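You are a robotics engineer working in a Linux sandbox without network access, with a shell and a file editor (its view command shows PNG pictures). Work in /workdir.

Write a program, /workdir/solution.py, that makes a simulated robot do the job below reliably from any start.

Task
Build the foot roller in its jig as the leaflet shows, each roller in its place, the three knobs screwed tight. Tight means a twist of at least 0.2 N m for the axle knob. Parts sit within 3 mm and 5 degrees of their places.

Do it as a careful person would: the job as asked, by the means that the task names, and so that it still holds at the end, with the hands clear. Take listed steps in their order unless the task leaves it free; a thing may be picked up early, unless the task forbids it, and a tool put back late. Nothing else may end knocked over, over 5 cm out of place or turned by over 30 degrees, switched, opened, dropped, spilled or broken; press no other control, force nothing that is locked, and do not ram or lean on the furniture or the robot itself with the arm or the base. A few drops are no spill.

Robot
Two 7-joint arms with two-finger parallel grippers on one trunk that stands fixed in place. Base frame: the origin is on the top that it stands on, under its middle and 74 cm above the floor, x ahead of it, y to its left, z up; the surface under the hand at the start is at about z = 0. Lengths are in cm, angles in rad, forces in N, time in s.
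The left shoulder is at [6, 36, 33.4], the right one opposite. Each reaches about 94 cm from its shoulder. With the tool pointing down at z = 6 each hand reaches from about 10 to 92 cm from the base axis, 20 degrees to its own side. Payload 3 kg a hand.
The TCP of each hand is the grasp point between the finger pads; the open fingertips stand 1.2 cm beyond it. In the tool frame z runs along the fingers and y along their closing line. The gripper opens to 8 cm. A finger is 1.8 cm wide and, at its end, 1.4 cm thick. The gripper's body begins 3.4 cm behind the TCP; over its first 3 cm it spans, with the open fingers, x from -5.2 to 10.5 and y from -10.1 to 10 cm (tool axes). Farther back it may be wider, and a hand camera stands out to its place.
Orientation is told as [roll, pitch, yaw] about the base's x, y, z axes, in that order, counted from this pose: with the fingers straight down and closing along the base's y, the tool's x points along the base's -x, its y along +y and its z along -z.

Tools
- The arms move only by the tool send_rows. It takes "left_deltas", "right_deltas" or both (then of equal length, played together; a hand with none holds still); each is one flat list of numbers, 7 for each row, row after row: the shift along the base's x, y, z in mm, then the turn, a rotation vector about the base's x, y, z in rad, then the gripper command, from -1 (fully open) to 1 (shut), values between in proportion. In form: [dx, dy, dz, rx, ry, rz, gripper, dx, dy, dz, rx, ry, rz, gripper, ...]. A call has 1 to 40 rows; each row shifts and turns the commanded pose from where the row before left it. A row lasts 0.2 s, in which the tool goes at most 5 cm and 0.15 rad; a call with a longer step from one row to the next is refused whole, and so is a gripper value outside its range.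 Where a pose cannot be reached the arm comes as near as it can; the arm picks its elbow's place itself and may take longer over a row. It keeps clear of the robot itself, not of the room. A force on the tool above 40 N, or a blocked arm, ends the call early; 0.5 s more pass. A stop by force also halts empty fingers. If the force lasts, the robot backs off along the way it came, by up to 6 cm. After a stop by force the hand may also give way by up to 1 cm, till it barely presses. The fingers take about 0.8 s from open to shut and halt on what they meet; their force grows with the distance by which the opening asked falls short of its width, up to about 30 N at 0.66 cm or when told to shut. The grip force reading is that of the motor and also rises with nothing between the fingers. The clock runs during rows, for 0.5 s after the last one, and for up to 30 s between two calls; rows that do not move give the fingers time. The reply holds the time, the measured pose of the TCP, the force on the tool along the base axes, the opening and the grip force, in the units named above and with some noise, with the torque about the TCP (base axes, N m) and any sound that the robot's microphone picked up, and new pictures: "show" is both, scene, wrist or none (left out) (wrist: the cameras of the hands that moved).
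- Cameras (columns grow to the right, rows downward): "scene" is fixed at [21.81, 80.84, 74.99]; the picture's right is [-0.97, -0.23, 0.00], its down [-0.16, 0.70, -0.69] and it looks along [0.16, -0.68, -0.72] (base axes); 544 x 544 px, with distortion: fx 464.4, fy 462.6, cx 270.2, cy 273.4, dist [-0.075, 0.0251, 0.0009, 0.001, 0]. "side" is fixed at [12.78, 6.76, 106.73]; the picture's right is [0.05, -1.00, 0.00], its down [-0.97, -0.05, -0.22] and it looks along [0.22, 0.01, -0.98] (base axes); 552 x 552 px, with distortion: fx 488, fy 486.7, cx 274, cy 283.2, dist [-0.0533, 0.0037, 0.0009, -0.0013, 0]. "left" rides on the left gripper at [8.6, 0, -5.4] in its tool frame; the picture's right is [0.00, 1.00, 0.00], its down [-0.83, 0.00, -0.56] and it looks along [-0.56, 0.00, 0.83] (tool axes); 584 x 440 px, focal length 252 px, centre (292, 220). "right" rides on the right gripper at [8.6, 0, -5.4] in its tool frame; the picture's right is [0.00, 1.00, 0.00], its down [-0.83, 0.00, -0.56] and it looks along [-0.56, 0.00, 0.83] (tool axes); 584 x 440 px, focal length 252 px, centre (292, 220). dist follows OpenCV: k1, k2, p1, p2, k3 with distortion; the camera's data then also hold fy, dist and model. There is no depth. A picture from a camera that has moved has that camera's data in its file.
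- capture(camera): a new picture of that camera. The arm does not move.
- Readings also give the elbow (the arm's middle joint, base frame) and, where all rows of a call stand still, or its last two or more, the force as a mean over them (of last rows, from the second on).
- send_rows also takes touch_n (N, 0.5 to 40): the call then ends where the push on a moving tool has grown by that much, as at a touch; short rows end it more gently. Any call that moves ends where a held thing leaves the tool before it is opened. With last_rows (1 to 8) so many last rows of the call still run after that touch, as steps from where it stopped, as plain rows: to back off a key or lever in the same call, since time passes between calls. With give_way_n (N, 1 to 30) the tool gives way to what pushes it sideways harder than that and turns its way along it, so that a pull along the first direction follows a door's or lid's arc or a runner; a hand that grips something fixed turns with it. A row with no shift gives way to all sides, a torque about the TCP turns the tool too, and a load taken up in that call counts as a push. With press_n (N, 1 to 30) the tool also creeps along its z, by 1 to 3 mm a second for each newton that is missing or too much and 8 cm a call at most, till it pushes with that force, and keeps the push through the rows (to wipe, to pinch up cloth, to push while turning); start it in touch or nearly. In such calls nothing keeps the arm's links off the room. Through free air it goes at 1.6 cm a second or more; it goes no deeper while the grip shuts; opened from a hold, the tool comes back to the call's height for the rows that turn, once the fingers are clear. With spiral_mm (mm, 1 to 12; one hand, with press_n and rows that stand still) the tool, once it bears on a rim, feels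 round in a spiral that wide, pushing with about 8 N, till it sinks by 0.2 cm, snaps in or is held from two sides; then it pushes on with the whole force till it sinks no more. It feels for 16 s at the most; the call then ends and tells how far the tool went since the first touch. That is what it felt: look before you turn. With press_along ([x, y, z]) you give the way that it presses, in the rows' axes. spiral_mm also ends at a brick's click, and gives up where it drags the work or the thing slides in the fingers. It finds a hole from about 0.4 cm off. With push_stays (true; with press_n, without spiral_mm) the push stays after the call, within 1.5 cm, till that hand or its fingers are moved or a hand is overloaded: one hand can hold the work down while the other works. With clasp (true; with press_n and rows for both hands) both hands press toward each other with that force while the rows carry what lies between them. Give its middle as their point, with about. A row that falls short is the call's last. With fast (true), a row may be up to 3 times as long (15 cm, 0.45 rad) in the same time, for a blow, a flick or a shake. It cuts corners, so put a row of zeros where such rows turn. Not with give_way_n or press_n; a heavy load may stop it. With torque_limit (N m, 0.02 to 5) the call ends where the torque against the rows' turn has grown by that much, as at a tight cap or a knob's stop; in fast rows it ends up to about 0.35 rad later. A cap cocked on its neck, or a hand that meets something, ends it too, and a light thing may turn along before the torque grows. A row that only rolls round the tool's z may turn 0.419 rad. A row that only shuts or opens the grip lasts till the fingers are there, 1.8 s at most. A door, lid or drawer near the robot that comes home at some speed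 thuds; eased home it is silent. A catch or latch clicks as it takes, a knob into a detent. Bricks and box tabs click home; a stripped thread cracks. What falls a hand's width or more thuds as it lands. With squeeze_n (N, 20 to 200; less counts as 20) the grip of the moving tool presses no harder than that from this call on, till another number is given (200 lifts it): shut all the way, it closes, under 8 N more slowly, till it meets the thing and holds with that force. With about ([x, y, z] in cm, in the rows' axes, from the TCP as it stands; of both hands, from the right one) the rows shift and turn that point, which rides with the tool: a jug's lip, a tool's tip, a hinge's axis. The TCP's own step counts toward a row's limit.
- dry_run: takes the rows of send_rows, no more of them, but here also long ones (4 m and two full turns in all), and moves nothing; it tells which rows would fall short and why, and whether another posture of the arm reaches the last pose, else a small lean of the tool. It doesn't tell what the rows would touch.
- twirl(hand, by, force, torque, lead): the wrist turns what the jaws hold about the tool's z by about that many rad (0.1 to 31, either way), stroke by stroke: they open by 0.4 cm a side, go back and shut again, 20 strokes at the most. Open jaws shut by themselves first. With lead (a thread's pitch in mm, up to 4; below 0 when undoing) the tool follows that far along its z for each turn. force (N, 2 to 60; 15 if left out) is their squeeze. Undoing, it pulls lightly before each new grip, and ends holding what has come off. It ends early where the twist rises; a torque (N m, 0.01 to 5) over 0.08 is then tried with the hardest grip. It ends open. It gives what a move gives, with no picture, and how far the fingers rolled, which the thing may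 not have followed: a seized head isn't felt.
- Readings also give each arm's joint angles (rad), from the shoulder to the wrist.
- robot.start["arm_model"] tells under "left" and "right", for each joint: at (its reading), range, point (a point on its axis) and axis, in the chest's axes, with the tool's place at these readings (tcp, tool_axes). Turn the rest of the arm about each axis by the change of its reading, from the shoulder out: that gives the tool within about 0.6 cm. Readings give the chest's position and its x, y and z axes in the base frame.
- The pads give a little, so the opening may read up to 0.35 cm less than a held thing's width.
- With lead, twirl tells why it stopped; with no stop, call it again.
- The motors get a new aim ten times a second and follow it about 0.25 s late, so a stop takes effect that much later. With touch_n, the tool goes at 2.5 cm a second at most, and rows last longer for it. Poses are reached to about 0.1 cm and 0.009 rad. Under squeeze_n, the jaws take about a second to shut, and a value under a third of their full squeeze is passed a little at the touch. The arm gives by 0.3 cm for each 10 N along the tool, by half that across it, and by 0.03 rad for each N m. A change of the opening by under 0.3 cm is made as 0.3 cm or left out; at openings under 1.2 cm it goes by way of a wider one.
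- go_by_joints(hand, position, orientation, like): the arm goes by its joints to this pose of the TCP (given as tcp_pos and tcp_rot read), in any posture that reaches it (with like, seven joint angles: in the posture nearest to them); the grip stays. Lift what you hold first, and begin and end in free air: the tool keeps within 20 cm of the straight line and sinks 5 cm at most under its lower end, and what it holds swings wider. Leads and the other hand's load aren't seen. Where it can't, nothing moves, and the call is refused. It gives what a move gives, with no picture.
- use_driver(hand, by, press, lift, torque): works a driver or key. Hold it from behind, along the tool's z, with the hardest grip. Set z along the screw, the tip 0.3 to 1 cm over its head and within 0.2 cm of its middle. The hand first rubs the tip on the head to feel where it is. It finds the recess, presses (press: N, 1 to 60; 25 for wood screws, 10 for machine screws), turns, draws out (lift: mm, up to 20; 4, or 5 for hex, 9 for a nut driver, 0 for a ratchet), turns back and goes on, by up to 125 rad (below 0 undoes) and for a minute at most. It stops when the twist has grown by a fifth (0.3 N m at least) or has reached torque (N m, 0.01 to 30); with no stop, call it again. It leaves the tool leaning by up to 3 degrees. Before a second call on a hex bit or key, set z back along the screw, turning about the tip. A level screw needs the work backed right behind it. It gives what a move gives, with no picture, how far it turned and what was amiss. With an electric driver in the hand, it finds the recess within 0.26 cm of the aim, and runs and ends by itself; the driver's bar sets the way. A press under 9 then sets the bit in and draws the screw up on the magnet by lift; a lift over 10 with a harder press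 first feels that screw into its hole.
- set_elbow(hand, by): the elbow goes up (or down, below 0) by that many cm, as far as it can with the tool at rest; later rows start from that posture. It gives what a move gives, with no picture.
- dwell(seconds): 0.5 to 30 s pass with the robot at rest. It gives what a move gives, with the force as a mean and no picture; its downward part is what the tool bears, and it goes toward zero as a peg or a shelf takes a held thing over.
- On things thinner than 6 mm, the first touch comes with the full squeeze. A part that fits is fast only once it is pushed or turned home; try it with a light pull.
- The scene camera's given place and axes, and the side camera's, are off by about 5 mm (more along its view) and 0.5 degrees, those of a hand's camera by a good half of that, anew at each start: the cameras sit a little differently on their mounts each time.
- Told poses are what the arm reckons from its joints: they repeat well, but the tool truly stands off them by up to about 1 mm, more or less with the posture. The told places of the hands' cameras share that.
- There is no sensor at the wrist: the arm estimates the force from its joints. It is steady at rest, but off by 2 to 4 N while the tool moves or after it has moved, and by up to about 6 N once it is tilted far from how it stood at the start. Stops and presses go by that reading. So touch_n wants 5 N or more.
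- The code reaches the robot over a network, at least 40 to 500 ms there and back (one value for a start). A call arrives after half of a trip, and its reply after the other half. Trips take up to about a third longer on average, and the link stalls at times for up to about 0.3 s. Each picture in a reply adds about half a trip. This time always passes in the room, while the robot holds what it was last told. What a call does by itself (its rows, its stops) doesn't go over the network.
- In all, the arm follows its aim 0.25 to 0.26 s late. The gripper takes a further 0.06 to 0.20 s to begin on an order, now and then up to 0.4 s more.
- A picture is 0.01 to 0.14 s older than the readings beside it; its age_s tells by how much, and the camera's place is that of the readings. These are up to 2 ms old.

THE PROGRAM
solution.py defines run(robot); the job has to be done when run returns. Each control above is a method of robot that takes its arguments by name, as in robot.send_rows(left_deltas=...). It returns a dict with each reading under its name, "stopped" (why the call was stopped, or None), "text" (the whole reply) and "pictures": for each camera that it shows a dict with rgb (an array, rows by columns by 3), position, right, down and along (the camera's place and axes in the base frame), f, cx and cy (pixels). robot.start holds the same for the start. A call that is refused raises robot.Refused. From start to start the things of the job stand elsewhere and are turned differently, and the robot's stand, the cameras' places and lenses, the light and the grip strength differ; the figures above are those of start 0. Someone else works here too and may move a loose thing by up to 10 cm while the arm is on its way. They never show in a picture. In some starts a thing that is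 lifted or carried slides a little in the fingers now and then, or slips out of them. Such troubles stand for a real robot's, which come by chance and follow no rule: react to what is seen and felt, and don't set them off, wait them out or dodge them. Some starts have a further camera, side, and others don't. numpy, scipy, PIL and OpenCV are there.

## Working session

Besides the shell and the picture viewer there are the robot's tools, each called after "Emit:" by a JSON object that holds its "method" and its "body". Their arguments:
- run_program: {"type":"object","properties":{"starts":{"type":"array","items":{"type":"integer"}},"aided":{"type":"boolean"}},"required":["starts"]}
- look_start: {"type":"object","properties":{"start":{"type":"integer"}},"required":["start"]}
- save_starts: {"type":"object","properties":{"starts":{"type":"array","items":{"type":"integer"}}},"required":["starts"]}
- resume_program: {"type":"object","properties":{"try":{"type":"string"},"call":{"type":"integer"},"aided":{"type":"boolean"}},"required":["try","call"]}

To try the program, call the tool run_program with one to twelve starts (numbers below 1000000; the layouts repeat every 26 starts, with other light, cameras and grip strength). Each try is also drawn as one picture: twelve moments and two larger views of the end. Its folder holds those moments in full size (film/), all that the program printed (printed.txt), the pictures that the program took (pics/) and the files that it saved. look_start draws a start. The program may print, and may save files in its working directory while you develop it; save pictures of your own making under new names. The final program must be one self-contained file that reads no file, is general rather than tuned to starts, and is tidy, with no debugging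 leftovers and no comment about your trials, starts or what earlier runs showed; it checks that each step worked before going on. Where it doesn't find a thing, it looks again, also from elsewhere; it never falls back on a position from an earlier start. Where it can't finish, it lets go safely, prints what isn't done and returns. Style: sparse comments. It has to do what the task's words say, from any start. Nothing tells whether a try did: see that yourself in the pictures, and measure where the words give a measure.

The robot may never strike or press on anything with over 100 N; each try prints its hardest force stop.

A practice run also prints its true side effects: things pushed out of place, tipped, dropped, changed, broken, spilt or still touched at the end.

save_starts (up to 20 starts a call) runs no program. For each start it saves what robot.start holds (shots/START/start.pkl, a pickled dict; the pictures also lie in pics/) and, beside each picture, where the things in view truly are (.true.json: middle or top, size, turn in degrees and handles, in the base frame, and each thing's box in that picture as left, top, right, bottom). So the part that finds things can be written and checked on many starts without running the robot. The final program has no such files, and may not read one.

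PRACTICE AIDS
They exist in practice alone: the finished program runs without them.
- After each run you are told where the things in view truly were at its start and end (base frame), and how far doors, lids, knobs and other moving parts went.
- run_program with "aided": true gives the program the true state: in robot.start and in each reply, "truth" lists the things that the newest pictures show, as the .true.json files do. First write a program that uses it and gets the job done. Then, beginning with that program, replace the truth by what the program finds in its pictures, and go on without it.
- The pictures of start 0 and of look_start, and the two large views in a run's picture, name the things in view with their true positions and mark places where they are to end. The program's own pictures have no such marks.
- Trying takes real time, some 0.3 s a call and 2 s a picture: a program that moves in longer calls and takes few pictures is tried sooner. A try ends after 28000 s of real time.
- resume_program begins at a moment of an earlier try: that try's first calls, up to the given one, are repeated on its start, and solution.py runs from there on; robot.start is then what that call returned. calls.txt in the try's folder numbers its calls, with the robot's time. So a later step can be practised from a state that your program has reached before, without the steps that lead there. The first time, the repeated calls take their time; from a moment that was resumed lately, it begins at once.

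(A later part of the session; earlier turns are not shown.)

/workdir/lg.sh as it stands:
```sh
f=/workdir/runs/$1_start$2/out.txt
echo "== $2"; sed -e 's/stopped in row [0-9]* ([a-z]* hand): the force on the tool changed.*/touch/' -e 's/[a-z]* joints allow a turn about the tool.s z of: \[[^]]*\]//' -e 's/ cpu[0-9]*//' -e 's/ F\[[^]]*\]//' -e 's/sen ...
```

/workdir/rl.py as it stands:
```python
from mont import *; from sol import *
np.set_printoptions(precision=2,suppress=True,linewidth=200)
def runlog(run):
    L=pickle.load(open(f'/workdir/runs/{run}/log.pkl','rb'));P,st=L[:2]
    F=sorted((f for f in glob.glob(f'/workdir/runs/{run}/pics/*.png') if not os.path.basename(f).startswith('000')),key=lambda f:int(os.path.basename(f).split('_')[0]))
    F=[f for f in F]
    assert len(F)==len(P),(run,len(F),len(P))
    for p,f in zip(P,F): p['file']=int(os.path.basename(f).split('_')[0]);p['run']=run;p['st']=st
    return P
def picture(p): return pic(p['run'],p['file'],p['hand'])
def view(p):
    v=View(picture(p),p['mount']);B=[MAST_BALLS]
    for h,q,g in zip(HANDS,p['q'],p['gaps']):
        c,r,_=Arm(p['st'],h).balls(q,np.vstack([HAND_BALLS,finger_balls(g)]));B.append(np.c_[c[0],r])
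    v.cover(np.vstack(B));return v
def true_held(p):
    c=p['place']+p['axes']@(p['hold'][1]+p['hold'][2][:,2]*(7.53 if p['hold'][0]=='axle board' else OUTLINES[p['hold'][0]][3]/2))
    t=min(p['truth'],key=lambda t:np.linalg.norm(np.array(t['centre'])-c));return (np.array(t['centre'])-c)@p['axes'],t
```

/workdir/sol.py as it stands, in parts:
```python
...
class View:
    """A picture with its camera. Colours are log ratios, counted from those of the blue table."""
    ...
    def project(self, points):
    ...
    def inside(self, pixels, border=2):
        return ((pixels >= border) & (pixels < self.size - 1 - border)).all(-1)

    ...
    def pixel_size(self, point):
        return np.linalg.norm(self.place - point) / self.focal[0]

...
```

Emit:
{"method": "run_program", "body": {"starts": [1,3,6,9,10,12,18,21], "aided": true}}

```text
start 1: the program ran to its end; ended at 1063 s after 574 calls; force stops 0; side effects: none; picture: runs/016_start1/film.png
truly, at the start (base frame, cm): axle board middle [17.9, 15.1, 7.5], turned -59.0 degrees; side board middle [49.8, 25.0, 0.8], turned 105.0 degrees; fluted roller middle [46.3, -13.5, 1.8], turned -7.0 degrees; studded roller middle [23.8, -36.7, 1.8], turned 169.0 degrees; fluted roller middle [29.2, -48.9, 1.8], turned -49.0 degrees; studded roller middle [56.3, -41.2, 1.8], turned -49.0 degrees; ridged roller middle [25.6, -10.1, 1.8], turned -12.0 degrees; studded roller middle [31.9, -22.9, 1.8], turned 45.0 degrees; fluted roller middle [13.5, -20.3, 1.8], turned 72.0 degrees; studded roller middle [47.1, 2.8, 1.8], turned 177.0 degrees; fluted roller middle [48.6, -47.1, 1.8], turned -143.0 degrees; axle knob middle [13.4, -4.0, 0.9], turned -179.0 degrees; axle knob middle [21.3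, -1.1, 0.9], turned 137.0 degrees; axle knob middle [39.0, 11.3, 0.9], turned -114.0 degrees; foot roller leaflet middle [64.9, -9.1, 13.3], turned -95.0 degrees
truly, at the end (base frame, cm): axle board middle [37.5, -4.0, 8.3], turned -90.0 degrees; side board middle [37.4, -4.0, 14.1], turned 89.0 degrees; fluted roller middle [37.5, -9.8, 4.2], turned -68.0 degrees; studded roller middle [37.5, -4.1, 11.4], turned -81.0 degrees; fluted roller middle [37.5, 1.8, 11.4], turned 0.0 degrees; studded roller middle [37.5, -9.9, 7.8], turned -64.0 degrees; ridged roller middle [37.5, -4.1, 7.8], turned 61.0 degrees; studded roller middle [37.5, 1.8, 7.8], turned -46.0 degrees; fluted roller middle [37.5, -9.9, 11.4], turned 103.0 degrees; studded roller middle [37.5, -4.1, 4.2], turned -63.0 degrees; fluted roller middle [37.5, 1.7, 4.2], turned -143.0 degrees; axle knob middle [37.5, -4.0, 15.8], turned -85.0 degrees; axle knob middle [37.5, -9.8, 15.8], turned -112.0 degrees; axle knob middle [25.2, -4.0, 1.6], turned 22.0 degrees

start 3: the program ran to its end; ended at 1201 s after 460 calls; force stops 0; side effects: none; picture: runs/016_start3/film.png
truly, at the start (base frame, cm): axle board middle [16.2, 6.3, 7.5], turned 166.0 degrees; side board middle [38.0, 5.8, 0.8], turned 150.0 degrees; fluted roller middle [19.7, -46.0, 1.8], turned 53.0 degrees; studded roller middle [22.6, -18.2, 1.8], turned -3.0 degrees; fluted roller middle [11.8, -51.8, 1.8], turned -24.0 degrees; studded roller middle [41.4, -41.5, 1.8], turned 104.0 degrees; ridged roller middle [52.3, -50.1, 1.8], turned 62.0 degrees; studded roller middle [32.3, -44.5, 1.8], turned -94.0 degrees; fluted roller middle [22.6, -32.5, 1.8], turned -115.0 degrees; studded roller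 middle [40.9, -30.4, 1.8], turned 63.0 degrees; fluted roller middle [39.2, -51.0, 1.8], turned 163.0 degrees; axle knob middle [26.7, -24.4, 0.9], turned 145.0 degrees; axle knob middle [48.3, -18.3, 0.9], turned -100.0 degrees; axle knob middle [25.7, -10.6, 0.9], turned 3.0 degrees; foot roller leaflet middle [64.9, -22.1, 13.3], turned -86.0 degrees
truly, at the end (base frame, cm): axle board middle [37.4, -14.0, 8.3], turned -90.0 degrees; side board middle [37.5, -13.9, 14.1], turned -90.0 degrees; fluted roller middle [37.4, -19.8, 11.4], turned 134.0 degrees; studded roller middle [37.5, -19.8, 7.8], turned 101.0 degrees; fluted roller middle [37.5, -8.2, 11.4], turned 51.0 degrees; studded roller middle [37.5, -8.2, 7.8], turned -149.0 degrees; ridged roller middle [37.5, -14.0, 7.8], turned -104.0 degrees; studded roller middle [37.4, -14.0, 11.4], turned -3.0 degrees; fluted roller middle [37.5, -8.2, 4.2], turned -40.0 degrees; studded roller middle [37.4, -14.0, 4.2], turned -176.0 degrees; fluted roller middle [37.5, -19.8, 4.2], turned -92.0 degrees; axle knob middle [37.4, -8.2, 15.8], turned 49.0 degrees; axle knob middle [37.4, -14.0, 15.8], turned -76.0 degrees; axle knob middle [37.4, -19.8, 15.8], turned 81.0 degrees; foot roller leaflet middle [64.9, -22.1, 13.3], turned -86.0 degrees

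start 6: the program ran to its end; ended at 999 s after 415 calls; force stops 0; side effects: none; picture: runs/016_start6/film.png
truly, at the start (base frame, cm): axle board middle [10.3, 23.7, 7.5], turned 15.0 degrees; side board middle [32.8, 34.5, 0.8], turned -113.0 degrees; fluted roller middle [48.0, -43.1, 1.8], turned -136.0 degrees; studded roller middle [43.4, -30.5, 1.8], turned 33.0 degrees; fluted roller middle [41.6, -15.4, 1.8], turned -130.0 degrees; studded roller middle [30.4, 17.7, 1.8], turned -39.0 degrees; ridged roller middle [53.3, -18.6, 1.8], turned 142.0 degrees; studded roller middle [24.0, -33.6, 1.8], turned 43.0 degrees; fluted roller middle [34.6, -34.7, 1.8], turned -54.0 degrees; studded roller middle [29.5, -14.4, 1.8], turned 114.0 degrees; fluted roller middle [45.3, -5.5, 1.8], turned -154.0 degrees; axle knob middle [43.4, 19.4, 0.9], turned -19.0 degrees; axle knob middle [22.5, -16.1, 0.9], turned 81.0 degrees; axle knob middle [33.8, -20.7, 0.9], turned 106.0 degrees; foot roller leaflet middle [61.4, 10.2, 13.3], turned -93.0 degrees
truly, at the end (base frame, cm): axle board middle [37.5, 1.0, 8.3], turned -90.0 degrees; side board middle [37.5, 1.1, 14.1], turned 90.0 degrees; fluted roller middle [37.5, -4.8, 11.4], turned -121.0 degrees; studded roller middle [37.5, 6.8, 7.8], turned 4.0 degrees; fluted roller middle [37.5, -4.7, 4.2], turned 171.0 degrees; studded roller middle [37.5, -4.7, 7.8], turned -144.0 degrees; ridged roller middle [37.5, 1.0, 7.8], turned 140.0 degrees; studded roller middle [37.5, 1.0, 11.4], turned 119.0 degrees; fluted roller middle [37.5, 6.8, 11.4], turned 126.0 degrees; studded roller middle [37.5, 1.0, 4.2], turned -142.0 degrees; fluted roller middle [37.5, 6.8, 4.2], turned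 122.0 degrees; axle knob middle [37.5, -4.8, 15.8], turned 16.0 degrees; axle knob middle [37.5, 6.8, 15.8], turned 168.0 degrees; axle knob middle [37.5, 1.0, 15.8], turned -167.0 degrees; foot roller leaflet middle [61.4, 10.2, 13.3], turned -93.0 degrees

start 9: the program ran to its end; ended at 1159 s after 467 calls; force stops 0; side effects: none; picture: runs/016_start9/film.png
truly, at the start (base frame, cm): axle board middle [18.0, 6.2, 7.5], turned 5.0 degrees; side board middle [44.8, -0.2, 0.8], turned 134.0 degrees; fluted roller middle [38.7, -60.2, 1.8], turned -98.0 degrees; studded roller middle [24.9, -18.9, 1.8], turned -129.0 degrees; fluted roller middle [25.3, -64.6, 1.8], turned -96.0 degrees; studded roller middle [53.3, -58.5, 1.8], turned 70.0 degrees; ridged roller middle [25.1, -42.5, 1.8], turned 131.0 degrees; studded roller middle [48.1, -48.0, 1.8], turned 149.0 degrees; fluted roller middle [2.5, -49.7, 1.8], turned 74.0 degrees; studded roller middle [49.8, -25.7, 1.8], turned -56.0 degrees; fluted roller middle [39.0, -42.3, 1.8], turned -120.0 degrees; axle knob middle [18.5, -46.3, 0.9], turned -157.0 degrees; axle knob middle [26.2, -50.6, 0.9], turned -163.0 degrees; axle knob middle [36.6, -51.5, 0.9], turned -173.0 degrees; foot roller leaflet middle [65.5, -30.9, 13.3], turned -87.0 degrees
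truly, at the end (base frame, cm): axle board middle [37.5, -24.0, 8.3], turned -90.0 degrees; side board middle [37.5, -24.0, 14.1], turned -91.0 degrees; fluted roller middle [37.5, -18.2, 4.2], turned 21.0 degrees; studded roller middle [37.5, -23.9, 11.4], turned 155.0 degrees; fluted roller middle [37.4, -29.8, 11.4], turned 39.0 degrees; studded roller middle [37.6, -18.2, 7.8], turned 176.0 degrees; ridged roller middle [37.5, -23.9, 7.8], turned -130.0 degrees; studded roller middle [37.5, -24.0, 4.2], turned -121.0 degrees; fluted roller middle [37.5, -18.2, 11.4], turned 98.0 degrees; studded roller middle [37.4, -29.8, 7.8], turned -93.0 degrees; fluted roller middle [37.5, -29.8, 4.2], turned -15.0 degrees; axle knob middle [37.5, -18.2, 15.8], turned -29.0 degrees; axle knob middle [37.5, -24.0, 15.8], turned 91.0 degrees; axle knob middle [37.5, -29.8, 15.8], turned 99.0 degrees; foot roller leaflet middle [65.5, -30.9, 13.3], turned -87.0 degrees

start 10: the program ran to its end; ended at 1155 s after 473 calls; force stops 0; side effects: none; picture: runs/016_start10/film.png
truly, at the start (base frame, cm): axle board middle [24.4, 37.3, 7.5], turned 96.0 degrees; side board middle [35.7, 41.2, 0.8], turned -86.0 degrees; fluted roller middle [24.6, -3.2, 1.8], turned 160.0 degrees; studded roller middle [31.0, -18.6, 1.8], turned -106.0 degrees; fluted roller middle [9.0, -12.9, 1.8], turned -131.0 degrees; studded roller middle [33.0, -11.0, 1.8], turned 155.0 degrees; ridged roller middle [7.5, 9.0, 1.8], turned -124.0 degrees; studded roller middle [60.5, -9.7, 1.8], turned -86.0 degrees; fluted roller middle [17.1, 23.2, 1.8], turned -171.0 degrees; studded roller middle [26.9, 8.7, 1.8], turned -135.0 degrees; fluted roller middle [27.5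, -29.2, 1.8], turned 75.0 degrees; axle knob middle [9.0, 21.5, 0.9], turned -158.0 degrees; axle knob middle [27.0, 17.5, 0.9], turned -105.0 degrees; axle knob middle [15.3, 15.7, 0.9], turned 25.0 degrees; foot roller leaflet middle [60.9, 24.1, 13.3], turned -72.0 degrees
truly, at the end (base frame, cm): axle board middle [37.5, 16.0, 8.3], turned -90.0 degrees; side board middle [37.5, 15.9, 14.1], turned 90.0 degrees; fluted roller middle [37.5, 10.2, 4.2], turned 119.0 degrees; studded roller middle [37.4, 15.9, 11.4], turned -90.0 degrees; fluted roller middle [37.5, 21.7, 11.4], turned -12.0 degrees; studded roller middle [37.5, 21.8, 7.8], turned 125.0 degrees; ridged roller middle [37.5, 16.0, 7.8], turned -117.0 degrees; studded roller middle [37.5, 10.2, 7.8], turned -11.0 degrees; fluted roller middle [37.5, 10.1, 11.4], turned 143.0 degrees; studded roller middle [37.5, 16.0, 4.2], turned 135.0 degrees; fluted roller middle [37.5, 21.7, 4.2], turned 88.0 degrees; axle knob middle [37.5, 21.8, 15.8], turned 106.0 degrees; axle knob middle [37.5, 10.2, 15.8], turned -25.0 degrees; axle knob middle [37.5, 16.0, 15.8], turned -131.0 degrees; foot roller leaflet middle [61.5, 24.4, 13.3], turned -72.0 degrees

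start 12: the program ran to its end; ended at 1166 s after 437 calls; force stops 0; side effects: none; picture: runs/016_start12/film.png
truly, at the start (base frame, cm): axle board middle [25.5, 35.8, 7.5], turned 117.0 degrees; side board middle [21.0, 54.9, 0.8], turned -165.0 degrees; fluted roller middle [6.5, -11.4, 1.8], turned 152.0 degrees; studded roller middle [21.6, 7.4, 1.8], turned -7.0 degrees; fluted roller middle [46.3, -11.6, 1.8], turned -18.0 degrees; studded roller middle [30.8, 1.5, 1.8], turned -32.0 degrees; ridged roller middle [22.4, -12.1, 1.8], turned 23.0 degrees; studded roller middle [38.5, -3.1, 1.8], turned 24.0 degrees; fluted roller middle [35.3, -13.0, 1.8], turned 175.0 degrees; studded roller middle [22.4, 18.2, 1.8], turned -98.0 degrees; fluted roller middle [47.6, 1.9, 1.8], turned -95.0 degrees; axle knob middle [48.1, 18.5, 0.9], turned -70.0 degrees; axle knob middle [15.3, 24.2, 0.9], turned -71.0 degrees; axle knob middle [10.0, 7.7, 0.9], turned -106.0 degrees; foot roller leaflet middle [66.1, 18.5, 13.3], turned -88.0 degrees
truly, at the end (base frame, cm): axle board middle [37.5, 15.9, 8.3], turned 90.0 degrees; side board middle [37.5, 16.0, 14.1], turned -90.0 degrees; fluted roller middle [37.5, 21.7, 11.4], turned -105.0 degrees; studded roller middle [37.5, 21.7, 7.8], turned 112.0 degrees; fluted roller middle [37.5, 21.7, 4.2], turned -108.0 degrees; studded roller middle [37.5, 16.0, 11.4], turned -157.0 degrees; ridged roller middle [37.6, 15.9, 7.8], turned -64.0 degrees; studded roller middle [37.5, 10.1, 7.8], turned -96.0 degrees; fluted roller middle [37.5, 10.2, 11.4], turned 162.0 degrees; studded roller middle [37.5, 15.9, 4.2], turned 173.0 degrees; fluted roller middle [37.5, 10.1, 4.2], turned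 175.0 degrees; axle knob middle [37.4, 10.1, 15.8], turned 162.0 degrees; axle knob middle [37.5, 21.7, 15.8], turned -172.0 degrees; axle knob middle [37.5, 15.9, 15.8], turned 121.0 degrees; foot roller leaflet middle [66.1, 18.5, 13.3], turned -88.0 degrees

start 18: the program ran to its end; ended at 1155 s after 427 calls; force stops 0; side effects: none; picture: runs/016_start18/film.png
truly, at the start (base frame, cm): axle board middle [27.4, 34.4, 7.5], turned -94.0 degrees; side board middle [47.4, 14.3, 0.8], turned -81.0 degrees; fluted roller middle [25.4, -0.2, 1.8], turned 0.0 degrees; studded roller middle [32.6, -20.3, 1.8], turned -102.0 degrees; fluted roller middle [30.9, -34.4, 1.8], turned 176.0 degrees; studded roller middle [46.5, -25.4, 1.8], turned -129.0 degrees; ridged roller middle [16.1, -23.4, 1.8], turned -70.0 degrees; studded roller middle [48.3, -5.3, 1.8], turned 145.0 degrees; fluted roller middle [17.4, 3.0, 1.8], turned -177.0 degrees; studded roller middle [41.3, -18.5, 1.8], turned -89.0 degrees; fluted roller middle [24.3, -14.4, 1.8], turned -80.0 degrees; axle knob middle [23.0, 17.3, 0.9], turned 11.0 degrees; axle knob middle [16.0, -15.4, 0.9], turned 44.0 degrees; axle knob middle [40.0, 27.0, 0.9], turned 135.0 degrees; foot roller leaflet middle [65.2, 9.1, 13.3], turned -93.0 degrees
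truly, at the end (base frame, cm): axle board middle [37.5, 11.0, 8.3], turned -90.0 degrees; side board middle [37.5, 11.0, 14.1], turned -90.0 degrees; fluted roller middle [37.4, 5.2, 4.2], turned -61.0 degrees; studded roller middle [37.5, 11.1, 11.4], turned -13.0 degrees; fluted roller middle [37.5, 16.9, 11.4], turned -137.0 degrees; studded roller middle [37.5, 11.0, 4.2], turned -161.0 degrees; ridged roller middle [37.5, 11.1, 7.8], turned -21.0 degrees; studded roller middle [37.4, 5.3, 7.8], turned 99.0 degrees; fluted roller middle [37.4, 5.2, 11.4], turned -105.0 degrees; studded roller middle [37.5, 16.9, 7.8], turned -120.0 degrees; fluted roller middle [37.5, 16.8, 4.2], turned 15.0 degrees; axle knob middle [37.5, 5.2, 15.8], turned -119.0 degrees; axle knob middle [37.5, 11.0, 15.8], turned 21.0 degrees; axle knob middle [37.5, 16.8, 15.8], turned 134.0 degrees; foot roller leaflet middle [65.8, 9.1, 13.3], turned -93.0 degrees

start 21: the program ran to its end; ended at 737 s after 550 calls; force stops 0; side effects: roller is still touched; picture: runs/016_start21/film.png
truly, at the start (base frame, cm): axle board middle [17.0, 14.6, 7.5], turned 4.0 degrees; side board middle [42.4, 20.7, 0.8], turned -87.0 degrees; fluted roller middle [46.9, -36.4, 1.8], turned 43.0 degrees; studded roller middle [7.6, -10.3, 1.8], turned -162.0 degrees; fluted roller middle [21.3, -18.8, 1.8], turned -18.0 degrees; studded roller middle [29.9, -22.0, 1.8], turned -93.0 degrees; ridged roller middle [14.3, -19.1, 1.8], turned 172.0 degrees; studded roller middle [20.9, -29.7, 1.8], turned -141.0 degrees; fluted roller middle [33.8, -31.5, 1.8], turned 41.0 degrees; studded roller middle [22.8, 5.5, 1.8], turned -153.0 degrees; fluted roller middle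 [24.1, -52.4, 1.8], turned 55.0 degrees; axle knob middle [26.3, -4.7, 0.9], turned -45.0 degrees; axle knob middle [45.5, -22.1, 0.9], turned -77.0 degrees; axle knob middle [24.0, -37.4, 0.9], turned -8.0 degrees; foot roller leaflet middle [62.0, -9.0, 13.3], turned -90.0 degrees
truly, at the end (base frame, cm): axle board middle [32.6, -4.0, 8.3], turned 90.0 degrees; side board middle [42.4, 20.7, 0.8], turned -87.0 degrees; fluted roller middle [32.5, 1.7, 4.2], turned -31.0 degrees; studded roller middle [32.5, -4.0, 16.0], turned -15.0 degrees; fluted roller middle [32.5, -9.9, 4.2], turned -110.0 degrees; studded roller middle [33.1, -7.5, 8.1], turned 3.0 degrees; ridged roller middle [32.6, -4.0, 12.0], turned -158.0 degrees; studded roller middle [32.6, 1.7, 7.8], turned -154.0 degrees; fluted roller middle [32.5, -9.9, 12.0], turned 97.0 degrees; studded roller middle [32.6, -4.1, 4.2], turned -89.0 degrees; fluted roller middle [24.1, -52.4, 1.8], turned 55.0 degrees; axle knob middle [52.0, -47.9, 0.9], turned -99.0 degrees; axle knob middle [45.5, -22.1, 0.9], turned -77.0 degrees; axle knob middle [24.0, -37.4, 0.9], turned -8.0 degrees; foot roller leaflet middle [62.0, -9.0, 13.3], turned -90.0 degrees
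```

```bash
cd /workdir; for s in 3 6 9 10 12 18; do echo == $s; grep -h -E "REFUSED|Trying|failed|Not done|END|LEAF|POSTURE|DRY|NOT IN|Error" runs/016_start$s/out.txt | cut -c1-200 | uniq | head -12; done; sh lg.sh 016 1 170 | grep -v inhand | tail -32
```

```text
== 3
  #56 POSTURE [-0.11  0.   -0.41  2.43  0.    0.7   1.05] [-0.52 -0.    0.    2.44  0.    0.7   1.05]
  #76 POSTURE [ 1.14 -0.18 -0.02  2.56 -0.    0.76  1.15] [ 0.9  -0.21  0.    2.53  0.    0.82  0.69]
Trying again: the axle board part slipped out of the fingers.
  NOT IN PLACE False 0.2543403
  NOT IN PLACE False 0.2896593
  #432 POSTURE [ 0.56 -0.    0.35  1.7  -0.    1.45 -0.29] [ 0.9  -0.01  0.    1.69 -0.    1.45 -0.29]
END 460 1200.5 cpu 47.470347504 low shares [('flu', 0.52), ('stu', 0.25), ('flu', 0.44), ('rid', 0.29), ('stu', 0.75), ('flu', 0.61), ('stu', 0.42), ('flu', 0.56), ('kno', 0.48), ('kno', 0.31), ('kno'
== 6
  NOT IN PLACE False 0.23030598
  NOT IN PLACE False 0.23784722
  NOT IN PLACE False 0.0
END 415 999.1 cpu 36.341506674 low shares [('flu', 0.48), ('stu', 0.41), ('flu', 0.48), ('stu', 0.86), ('rid', 0.54), ('stu', 0.85), ('flu', 0.38), ('stu', 0.46), ('flu', 0.43), ('kno', 0.23), ('kno',
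== 9
  NOT IN PLACE False 0.2820638
Trying again: the ridged part slipped out of the fingers.
  NOT IN PLACE False 0.28059897
  #432 POSTURE [ 0.36 -0.   -0.36  1.69  0.    1.45 -0.29] [ 0.8  -0.01 -0.8   1.69 -0.    1.45 -0.29]
  NOT IN PLACE False 0.06591797
END 467 1158.4 cpu 60.553940194 low shares [('flu', 0.6), ('stu', 0.28), ('flu', 0.45), ('stu', 0.61), ('rid', 0.28), ('stu', 0.74), ('flu', 0.48), ('stu', 0.51), ('flu', 0.53), ('kno', 0.51), ('kno',
== 10
Trying again: the axle board part slipped out of the fingers.
  #57 LEAFLET MOVED [60.9, 24.1, 13.3] [61.5, 24.4, 13.3]
  #320 REFUSED go_by_joints it found no way there; nothing moved [52.27 58.92 22.33] left
  #322 REFUSED go_by_joints it found no way there; nothing moved [52.27 58.92 22.33] left
Trying again: the side board part slipped out of the fingers.
  NOT IN PLACE False 0.023871528
  NOT IN PLACE False 0.12603082
  NOT IN PLACE False 0.23958333
END 473 1154.5 cpu 49.47613149 low shares [('flu', 0.5), ('stu', 0.31), ('flu', 0.31), ('stu', 0.87), ('rid', 0.36), ('stu', 0.77), ('flu', 0.38), ('stu', 0.59), ('flu', 0.51), ('kno', 0.02), ('kno', 
== 12
  NOT IN PLACE False 0.2999132
  NOT IN PLACE False 0.27479383
  NOT IN PLACE False 0.18185765
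  NOT IN PLACE False 0.2795139
END 437 1165.7 cpu 42.345009488 low shares [('flu', 0.38), ('stu', 0.32), ('flu', 0.3), ('stu', 0.87), ('rid', 0.27), ('stu', 0.83), ('flu', 0.55), ('stu', 0.42), ('flu', 0.53), ('kno', 0.18), ('kno',
== 18
  #52 LEAFLET MOVED [65.2, 9.1, 13.3] [65.8, 9.1, 13.3]
  NOT IN PLACE False 0.20833333
  NOT IN PLACE False 0.21875
  #170 POSTURE [ 0.33  0.01 -0.33  1.96  0.    1.18 -2.25] [ 0.8   0.02 -0.8   1.96  0.01  1.17 -2.26]
Trying again: the ridged part slipped out of the fingers.
  #185 POSTURE [ 0.41  0.01 -0.42  1.96  0.01  1.18 -2.26] [ 0.8   0.02 -0.8   1.96  0.01  1.17 -2.26]
Trying again: the fluted part slipped out of the fingers.
  NOT IN PLACE False 0.15852864
  NOT IN PLACE False 0.20914714
  NOT IN PLACE False 0.075412326
END 427 1154.9 cpu 45.540323775 low shares [('axl', 0.85), ('flu', 0.21), ('stu', 0.22), ('flu', 0.33), ('stu', 0.84), ('rid', 0.37), ('stu', 0.8), ('flu', 0.54), ('stu', 0.46), ('flu', 0.47), ('kno',
<run_path>.Trouble: the right arm was stopped on its way

During handling of the above exception, another exception occurred:

Traceback (most recent call last):
  File "solution.py", line 1542, in run
    try: _run(spy)
         ~~~~^^^^^
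  File "solution.py", line 1459, in run
    job.work()
    ~~~~~~~~^^
  File "solution.py", line 1453, in work
    self.attempt(self.fit, self.left_to_do[0])
    ~~~~~~~~~~~~^^^^^^^^^^^^^^^^^^^^^^^^^^^^^^
  File "solution.py", line 1442, in attempt
    return action(*arguments)
  File "solution.py", line 1516, in g
    try: r=f(self,*a,**k)
           ~^^^^^^^^^^^^^
  File "solution.py", line 1398, in fit
    hand = self.fetch(step.kind)
  File "solution.py", line 1293, in fetch
    if not next(search, None):
           ~~~~^^^^^^^^^^^^^^
  File "solution.py", line 1086, in look_round
    hand.travel(posture)
    ~~~~~~~~~~~^^^^^^^^^
  File "solution.py", line 1537, in _travel2
    pickle.dump(dict(scene=R.job.scene.__dict__,name=self.name,goal=goal,then=then,hands=[dict(q=h.q,balls=h.tool_balls()) for h in R.job.hands]),open(f'fail{R.n}.pkl','w
    ~~~~~~~~~~~^^^^^^^^^^^^^^^^^^^^^^^^^^^^^^^^^^^^^^^^^^^^^^^^^^^^^^^^^^^^^^^^^^^^^^^^^^^^^^^^^^^^^^^^^^^^^^^^^^^^^^^^^^^^^^^^^^^^^^^^^^^^^^^^^^^^^^^^^^^^^^^^^^^^^^^^^^^
_pickle.PicklingError: Can't pickle <class '<run_path>.Thing'>: import of module '<run_path>' failed
END 574 1062.8 64.467791291 low shares [('flu', 0.52), ('stu', 0.22), ('flu', 0.23), ('stu', 0.82), ('rid', 0.24), ('stu', 0.79), ('flu', 0.34), ('stu', 0.49), ('flu', 0.
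```

```bash
cd /workdir && sh lg.sh 016 21 150 | grep -v inhand | awk '/fit studded,-1,6/{f=1} f' | head -48
```

```text
#156 t239 pic32 fit studded,-1,6.0
#156 t239 pic32 take left studded@[ 28.67 -24.28   0.  ] cost0.1 tilt0.00 yaw2.1
  #174 {'touch_n': 6} [32.47 -9.75 15.97] gap 4.5 touch
  #175 {'touch_n': 9} [32.47 -9.74 15.96] gap 4.5 touch
  #178 {'touch_n': 6} [32.49 -9.5  13.43] gap 4.46 touch
  #179 {'touch_n': 9} [32.49 -9.62 13.37] gap 4.46 touch
  #182 {'touch_n': 6} [32.5  -9.5  13.36] gap 4.46 touch
  #183 {'touch_n': 9} [32.52 -9.5  13.36] gap 4.46 touch
  #186 {'touch_n': 6} [32.46 -9.68 13.4 ] gap 4.43 touch
  #187 {'touch_n': 9} [32.51 -9.76 13.4 ] gap 4.39 touch
  NOT IN PLACE False 0.16666667
#194 t288 pic35 fit ridged,0,6.0
#194 t288 pic35 take left ridged@[ 14.25 -19.04   0.  ] cost2.0 tilt0.00 yaw-2.1
  #209 {'touch_n': 6} [32.57 -3.95 10.36] gap 4.36 touch
#214 t316 pic38 fit studded,1,6.0
#214 t316 pic38 take left studded@[ 20.91 -29.86   0.  ] cost7.7 tilt0.45 yaw-2.6
#225 t333 pic40 set_aside left
  #231 {'touch_n': 6} [54.06 29.99 -0.02] gap 4.32 touch
  #232 {'touch_n': 9} [54.05 30.   -0.02] gap 4.32 touch
#234 t348 pic40 take left studded@[54.05 30.   -0.  ] cost0.1 tilt0.00 yaw-1.3
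  #245 {} [53.95 30.08 12.64] gap 0.0 stopped in row 5 (left hand): the held thing left the tool; the commanded pose is now the 
Trying again: the studded part slipped out of the fingers.
#245 t361 pic42 recover the studded part slipped out of the fingers
#249 t365 pic43 fit studded,1,6.0
#249 t365 pic43 take left studded@[51.6  29.93  0.  ] cost0.1 tilt0.00 yaw-1.8
  #261 POSTURE [ 0.36 -0.1   0.01  2.53 -0.01  0.71 -1.38] [ 0.91 -0.17  0.    2.58  0.    0.73 -0.67]
  #261 go_by_joints {} [48.16 19.84 18.5 ] gap 0.0 stopped (left hand): the held thing left the tool; the commanded pose is now the measured 
Trying again: the studded part slipped out of the fingers.
#261 t381 pic45 recover the studded part slipped out of the fingers
#264 t384 pic46 fit studded,1,6.0
#264 t384 pic46 take left studded@[66.39 25.74  0.  ] cost0.6 tilt0.00 yaw-0.0
#284 t413 pic49 fit fluted,-1,9.6
#284 t413 pic49 take left fluted@[ 33.7  -31.62   0.  ] cost0.2 tilt0.00 yaw-2.6
#303 t440 pic52 fit studded,0,9.6
#303 t440 pic52 take left studded@[  7.62 -10.24   0.  ] cost8.3 tilt0.45 yaw2.4
#314 t455 pic54 set_aside left
  #320 {'touch_n': 6} [54.04 29.92 -0.01] gap 4.39 touch
  #321 {'touch_n': 9} [54.04 29.95 -0.01] gap 4.39 touch
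#323 t472 pic54 take left studded@[54.04 29.95 -0.  ] cost0.1 tilt0.00 yaw-1.3
  #338 {'touch_n': 6} [32.48 -3.99 13.8 ] gap 4.28 touch
  #339 {'touch_n': 9} [32.48 -4.04 13.77] gap 4.28 touch
  #342 {'touch_n': 6} [32.49 -3.87 13.8 ] gap 4.28 touch
  #343 {'touch_n': 9} [32.55 -3.93 13.77] gap 4.28 touch
  #346 {'touch_n': 6} [32.45 -3.83 13.79] gap 4.28 touch
  #347 {'touch_n': 9} [32.47 -3.88 13.78] gap 4.28 touch
  #350 {'touch_n': 6} [32.58 -3.85 13.75] gap 4.28 touch
  #351 {'touch_n': 9} [32.59 -3.83 13.74] gap 4.28 touch
  #354 {'touch_n': 6} [32.39 -3.99 13.75] gap 4.28 touch
```

```bash
cd /workdir && for s in 1 3 9 10 18 21; do echo == $s; sh lg.sh 016 $s 130 | grep -B2 -A4 "left the tool" | grep -v -E "inhand|recover|Trying|NOT IN|^--| fit " | sed 's/stopped.*held thing left.*/LEFT/' | head -24; done; sh lg.sh 016 21 150 | awk '/fit studded,-1,6/{exit} 1' | grep -E "take|inhand" | tail -8
```

```text
== 1
#202 t279 pic41 take left studded@[ 23.9  -36.92   0.  ] cost6.0 tilt0.00 yaw2.9
  #213 {} [ 23.81 -36.63   9.9 ] gap 0.0 LEFT
#218 t299 pic44 take left studded@[ 24.61 -36.07   0.  ] cost4.9 tilt0.00 yaw2.9
#332 t599 pic59 take left knob@[39.16 11.14  0.  ] cost3.7 tilt0.00 yaw-1.6
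  #343 {} [39.03 11.18 12.96] gap 0.0 LEFT
#347 t616 pic62 take left knob@[47.07 12.3   0.  ] cost0.1 tilt0.00 yaw-2.1
  #574 POSTURE [ 0.48 -0.72 -0.01  2.37 -0.    1.49  1.68] [-0.6  -0.72  0.    2.63  0.    1.24  1.68]
  #574 go_by_joints {} [ 35.49 -20.88  46.83] gap 0.0 LEFT
  #574 travel failed: the right arm was stopped on its way [ 0.48 -0.72 -0.01  2.37 -0.    1.49  1.68] [-0.6  -0.72  0.    2.63  0
Traceback (most recent call last):
  File "solution.py", line 1533, in _travel2
    try: return _travel(self,goal,then,polite)
== 3
#63 t116 pic20 take right axle board@[16.23  6.34  0.  ] cost3.3 tilt0.00 yaw-0.2
  #76 POSTURE [ 1.14 -0.18 -0.02  2.56 -0.    0.76  1.15] [ 0.9  -0.21  0.    2.53  0.    0.82  0.69]
  #76 go_by_joints {} [25.21  3.43 10.8 ] gap 0.0 LEFT
#79 t139 pic23 take right axle board@[23.26  4.17  0.  ] cost3.2 tilt0.00 yaw-0.1
== 9
  #165 {'touch_n': 9} [ 44.09 -66.    -0.01] gap 4.39 touch
#167 t237 pic34 take right ridged@[ 44.09 -66.    -0.  ] cost0.1 tilt0.00 yaw-0.3
  #178 {} [ 44.04 -65.83  14.1 ] gap 0.0 LEFT
#182 t253 pic37 take right ridged@[ 44.84 -70.32   0.  ] cost0.1 tilt0.00 yaw0.3
== 10
  #320 REFUSED go_by_joints it found no way there; nothing moved [52.27 58.92 22.33] left
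  #322 REFUSED go_by_joints it found no way there; nothing moved [52.27 58.92 22.33] left
  #325 go_by_joints {} [45.54 59.95 23.85] gap 0.0 LEFT
#328 t498 pic61 take left side board@[44.35 59.39  0.  ] cost0.1 tilt0.00 yaw-0.5
== 18
#168 t278 pic35 take left ridged@[ 15.95 -23.43   0.  ] cost8.0 tilt0.45 yaw-2.4
  #170 POSTURE [ 0.33  0.01 -0.33  1.96  0.    1.18 -2.25] [ 0.8   0.02 -0.8   1.96  0.01  1.17 -2.26]
  #181 {} [ 19.19 -20.18  10.4 ] gap 0.0 LEFT
  #185 POSTURE [ 0.41  0.01 -0.42  1.96  0.01  1.18 -2.26] [ 0.8   0.02 -0.8   1.96  0.01  1.17 -2.26]
#231 t381 pic44 take left fluted@[ 30.7  -34.43   0.  ] cost1.2 tilt0.00 yaw-1.0
  #244 {} [ 30.88 -34.26  12.64] gap 0.0 LEFT
#250 t415 pic47 take left fluted@[17.47  3.    0.  ] cost2.2 tilt0.00 yaw-2.9
== 21
#101 t158 pic23 take left studded@[ 30.01 -21.92   0.  ] cost0.1 tilt0.00 yaw-2.9
  #112 {} [ 29.84 -21.93  17.96] gap 3.1 LEFT
#115 t177 pic26 take left studded@[22.91  5.55  0.  ] cost0.1 tilt0.00 yaw-2.6
  #232 {'touch_n': 9} [54.05 30.   -0.02] gap 4.32 touch
#234 t348 pic40 take left studded@[54.05 30.   -0.  ] cost0.1 tilt0.00 yaw-1.3
  #245 {} [53.95 30.08 12.64] gap 0.0 LEFT
#249 t365 pic43 take left studded@[51.6  29.93  0.  ] cost0.1 tilt0.00 yaw-1.8
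  #261 POSTURE [ 0.36 -0.1   0.01  2.53 -0.01  0.71 -1.38] [ 0.91 -0.17  0.    2.58  0.    0.73 -0.67]
  #261 go_by_joints {} [48.16 19.84 18.5 ] gap 0.0 LEFT
#264 t384 pic46 take left studded@[66.39 25.74  0.  ] cost0.6 tilt0.00 yaw-0.0
#34 t62 pic14 take right knob@[26.35 -4.49  0.  ] cost4.2 tilt0.00 yaw-0.0
#53 t89 pic16 take right axle board@[16.81 14.7   0.  ] cost3.3 tilt0.00 yaw0.1
  #69 pic19 inhand axle board err(tool) [ 0.01 -0.01 -0.01] tilt 0 yaw 90.0 vs 89.9
#80 t126 pic20 take left fluted@[ 21.28 -18.79   0.  ] cost0.1 tilt0.00 yaw0.0
#101 t158 pic23 take left studded@[ 30.01 -21.92   0.  ] cost0.1 tilt0.00 yaw-2.9
#115 t177 pic26 take left studded@[22.91  5.55  0.  ] cost0.1 tilt0.00 yaw-2.6
#135 t206 pic29 take right fluted@[ 46.91 -36.24   0.  ] cost0.1 tilt0.00 yaw2.9
```

```bash
cd /workdir && sh lg.sh 016 1 170 | awk '/fit knob,1/{f=1} /Traceback/{exit} f' | head -50
```

```text
#528 t986 pic79 fit knob,1,15.0
Trying again: no knob part is in reach.
#559 t1037 pic93 recover no knob part is in reach
#559 t1037 pic93 fit knob,1,15.0
  #574 POSTURE [ 0.48 -0.72 -0.01  2.37 -0.    1.49  1.68] [-0.6  -0.72  0.    2.63  0.    1.24  1.68]
  #574 go_by_joints {} [ 35.49 -20.88  46.83] gap 0.0 stopped (right hand): the held thing left the tool; the commanded pose is now the measured
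  #574 travel failed: the right arm was stopped on its way [ 0.48 -0.72 -0.01  2.37 -0.    1.49  1.68] [-0.6  -0.72  0.    2.63  0.    1.24  1.68]
```

```bash
cd /workdir && sh lg.sh 016 1 150 | grep -n -i -E "knob|set_aside|Trying|right" | head -50
```

```text
5:#22 t38 pic9 calibrate right
9:#32 t55 pic13 take right axle board@[17.84 15.07  0.  ] cost3.3 tilt0.00 yaw2.1
14:#56 t89 pic17 take right fluted@[ 46.45 -13.5    0.  ] cost0.0 tilt0.00 yaw2.6
16:#76 t115 pic20 take right studded@[47.05  2.85  0.  ] cost0.1 tilt0.00 yaw-0.5
19:#95 t140 pic23 take right fluted@[ 48.03 -47.3    0.  ] cost0.2 tilt0.00 yaw1.6
22:#114 t166 pic26 take right studded@[ 56.41 -41.16   0.  ] cost0.1 tilt0.00 yaw1.8
24:#134 t192 pic29 take right ridged@[ 25.7  -10.11   0.  ] cost0.0 tilt0.00 yaw0.3
26:#142 t197 pic32 take right ridged@[26.22 -0.95  0.  ] cost0.0 tilt0.00 yaw0.3
35:Trying again: the studded part slipped out of the fingers.
40:#239 t328 pic47 take right fluted@[ 29.04 -48.99   0.  ] cost5.2 tilt0.25 yaw0.5
41:#250 t342 pic49 set_aside right
44:#261 t361 pic49 take right fluted@[24.11 10.06 -0.  ] cost0.0 tilt0.00 yaw0.8
50:#304 t418 pic56 fit knob,-1,15.0
51:#304 t418 pic56 take left knob@[21.35 -1.1   0.  ] cost0.1 tilt0.00 yaw2.6
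60:#332 t599 pic59 fit knob,0,15.0
61:#332 t599 pic59 take left knob@[39.16 11.14  0.  ] cost3.7 tilt0.00 yaw-1.6
63:Trying again: the knob part slipped out of the fingers.
64:#343 t612 pic61 recover the knob part slipped out of the fingers
65:#347 t616 pic62 fit knob,0,15.0
66:#347 t616 pic62 take left knob@[47.07 12.3   0.  ] cost0.1 tilt0.00 yaw-2.1
67:Trying again: the fingers closed to 1.69 cm on the knob part.
68:#357 t627 pic64 recover the fingers closed to 1.69 cm on the knob part
69:#358 t629 pic64 fit knob,0,15.0
70:#358 t629 pic64 take right knob@[46.72 12.59  0.  ] cost0.5 tilt0.00 yaw-2.9
105:Trying again: the knob does not go onto its stud.
106:#442 t724 pic66 recover the knob does not go onto its stud
107:#443 t725 pic66 set_aside right
110:#451 t735 pic66 fit knob,0,15.0
111:#451 t735 pic66 take right knob@[24.06  8.01 -0.  ] cost0.0 tilt0.00 yaw2.1
113:Trying again: the knob part slipped out of the fingers.
114:#466 t752 pic68 recover the knob part slipped out of the fingers
115:#481 t773 pic74 fit knob,0,15.0
116:#481 t773 pic74 take left knob@[13.38 -4.05  0.  ] cost8.6 tilt0.30 yaw2.6
117:#492 t789 pic76 set_aside left
120:#500 t805 pic76 take left knob@[23.96 -8.04  0.  ] cost0.1 tilt0.00 yaw-0.8
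129:#528 t986 pic79 fit knob,1,15.0
130:Trying again: no knob part is in reach.
131:#559 t1037 pic93 recover no knob part is in reach
132:#559 t1037 pic93 fit knob,1,15.0
134:  #574 go_by_joints {} [ 35.49 -20.88  46.83] gap 0.0 stopped (right hand): the held thing left the tool; the commanded pose is now the measured
135:  #574 travel failed: the right arm was stopped on its way [ 0.48 -0.72 -0.01  2.37 -0.    1.49  1.68] [-0.6  -0.72  0.    2.63  0.    1.24  1.68]
148:<run_path>.Trouble: the right arm was stopped on its way
```

```bash
cd /workdir && cat > t19.py <<'E'
from rl import *
ims=[]
for run in ('016_start6','016_start12'):
    P=[p for p in runlog(run) if p['tag']=='view_from' and p['jig']and p['n']>45]
    for p in [P[k] for k in (0,1,2,5,8,10,11,13)]:
        im=picture(p)['rgb'];ims.append(cv2.resize(im[90:330,142:442,::-1],None,fx=1,fy=1))
cv2.imwrite('v/a.png',np.vstack([np.hstack(ims[k:k+4]) for k in range(0,16,4)]))
E
python t19.py
```

```text
(no output)
```

View /workdir/v/a.png

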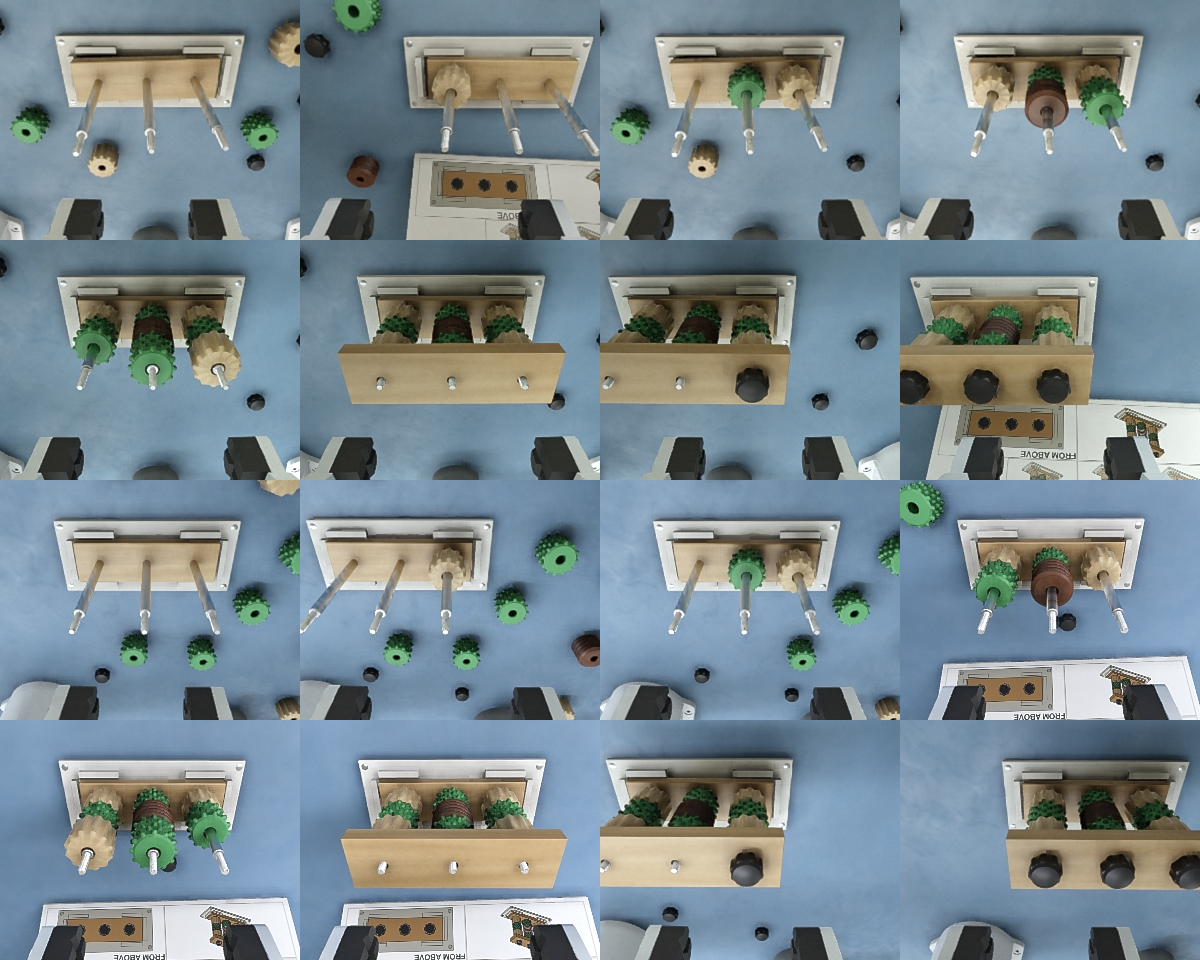

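```bash
cd /workdir && cat > t20.py <<'E'
from rl import *
ims=[]
for run,ns,name in (('016_start21',(113,170),'studded'),('016_start1',(344,462),'knob')):
    for p in runlog(run):
        if ns[0]<=p['n']<=ns[1] and p['tag']!='view_from':
            T=[t for t in p['truth'] if name in t['name'] and t['tilt']>20 and t['centre'][2]<4]
            if not T: continue
            t=T[0];v=View(picture(p),p['mount']);c=v.project(np.array(t['centre']));s=3.2/v.pixel_size(np.array(t['centre']))
            if not v.inside(c): continue
            print(run,p['n'],p['place'],t)
            M=np.float32([[120/s,0,120-c[0]*120/s],[0,120/s,120-c[1]*120/s]]);ims.append(cv2.warpAffine(picture(p)['rgb'][...,::-1],M,(240,240),flags=cv2.INTER_CUBIC))
ims=ims[:15];ims+=[ims[0]*0]*(-len(ims)%5)
cv2.imwrite('v/a.png',np.vstack([np.hstack(ims[k:k+5]) for k in range(0,len(ims),5)]))
E
python t20.py | cut -c1-230
```

```text
016_start21 115 [ 48.1  -22.98  37.01] {'name': 'studded roller', 'centre': [28.9, -24.5, 2.2], 'size': [4.4, 4.4, 3.6], 'yaw': -113.0, 'tilt': 90, 'foot_top_z': [-0.2, 4.6]}
016_start21 119 [22.91  5.61 20.75] {'name': 'studded roller', 'centre': [28.9, -24.5, 2.2], 'size': [4.4, 4.4, 3.6], 'yaw': -113.0, 'tilt': 90, 'foot_top_z': [-0.2, 4.6]}
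016_start21 139 [ 46.89 -36.21  20.73] {'name': 'studded roller', 'centre': [28.9, -24.5, 2.2], 'size': [4.4, 4.4, 3.6], 'yaw': -113.0, 'tilt': 90, 'foot_top_z': [-0.2, 4.6]}
016_start21 141 [ 46.94 -36.23   7.49] {'name': 'studded roller', 'centre': [28.9, -24.5, 2.2], 'size': [4.4, 4.4, 3.6], 'yaw': -113.0, 'tilt': 90, 'foot_top_z': [-0.2, 4.6]}
016_start21 163 [ 28.57 -24.31  20.73] {'name': 'studded roller', 'centre': [28.9, -24.5, 2.2], 'size': [4.4, 4.4, 3.6], 'yaw': -113.0, 'tilt': 90, 'foot_top_z': [-0.2, 4.6]}
016_start21 165 [ 28.72 -24.3    7.57] {'name': 'studded roller', 'centre': [28.9, -24.5, 2.2], 'size': [4.4, 4.4, 3.6], 'yaw': -113.0, 'tilt': 90, 'foot_top_z': [-0.2, 4.6]}
016_start1 347 [37.53 26.28 36.98] {'name': 'axle knob', 'centre': [46.4, 12.9, 1.3], 'size': [2.8, 2.8, 1.7], 'yaw': -90.0, 'tilt': 90, 'foot_top_z': [-0.5, 3.1]}
016_start1 351 [47.07 12.26 22.52] {'name': 'axle knob', 'centre': [46.4, 12.9, 1.3], 'size': [2.8, 2.8, 1.7], 'yaw': -90.0, 'tilt': 90, 'foot_top_z': [-0.5, 3.1]}
016_start1 353 [47.1  12.3   6.29] {'name': 'axle knob', 'centre': [46.4, 12.9, 1.3], 'size': [2.8, 2.8, 1.7], 'yaw': -90.0, 'tilt': 90, 'foot_top_z': [-0.5, 3.1]}
016_start1 364 [46.68 12.57 19.47] {'name': 'axle knob', 'centre': [46.5, 12.7, 1.3], 'size': [2.8, 2.8, 1.7], 'yaw': -123.0, 'tilt': 90, 'foot_top_z': [-0.5, 3.1]}
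016_start1 366 [46.7  12.61  6.33] {'name': 'axle knob', 'centre': [46.5, 12.7, 1.3], 'size': [2.8, 2.8, 1.7], 'yaw': -123.0, 'tilt': 90, 'foot_top_z': [-0.5, 3.1]}
016_start1 455 [24.06  8.05 19.54] {'name': 'axle knob', 'centre': [24.4, 7.7, 1.3], 'size': [2.8, 2.8, 1.7], 'yaw': 159.0, 'tilt': 90, 'foot_top_z': [-0.5, 3.1]}
016_start1 457 [24.05  8.02  6.33] {'name': 'axle knob', 'centre': [24.4, 7.7, 1.3], 'size': [2.8, 2.8, 1.7], 'yaw': 159.0, 'tilt': 90, 'foot_top_z': [-0.5, 3.1]}
```

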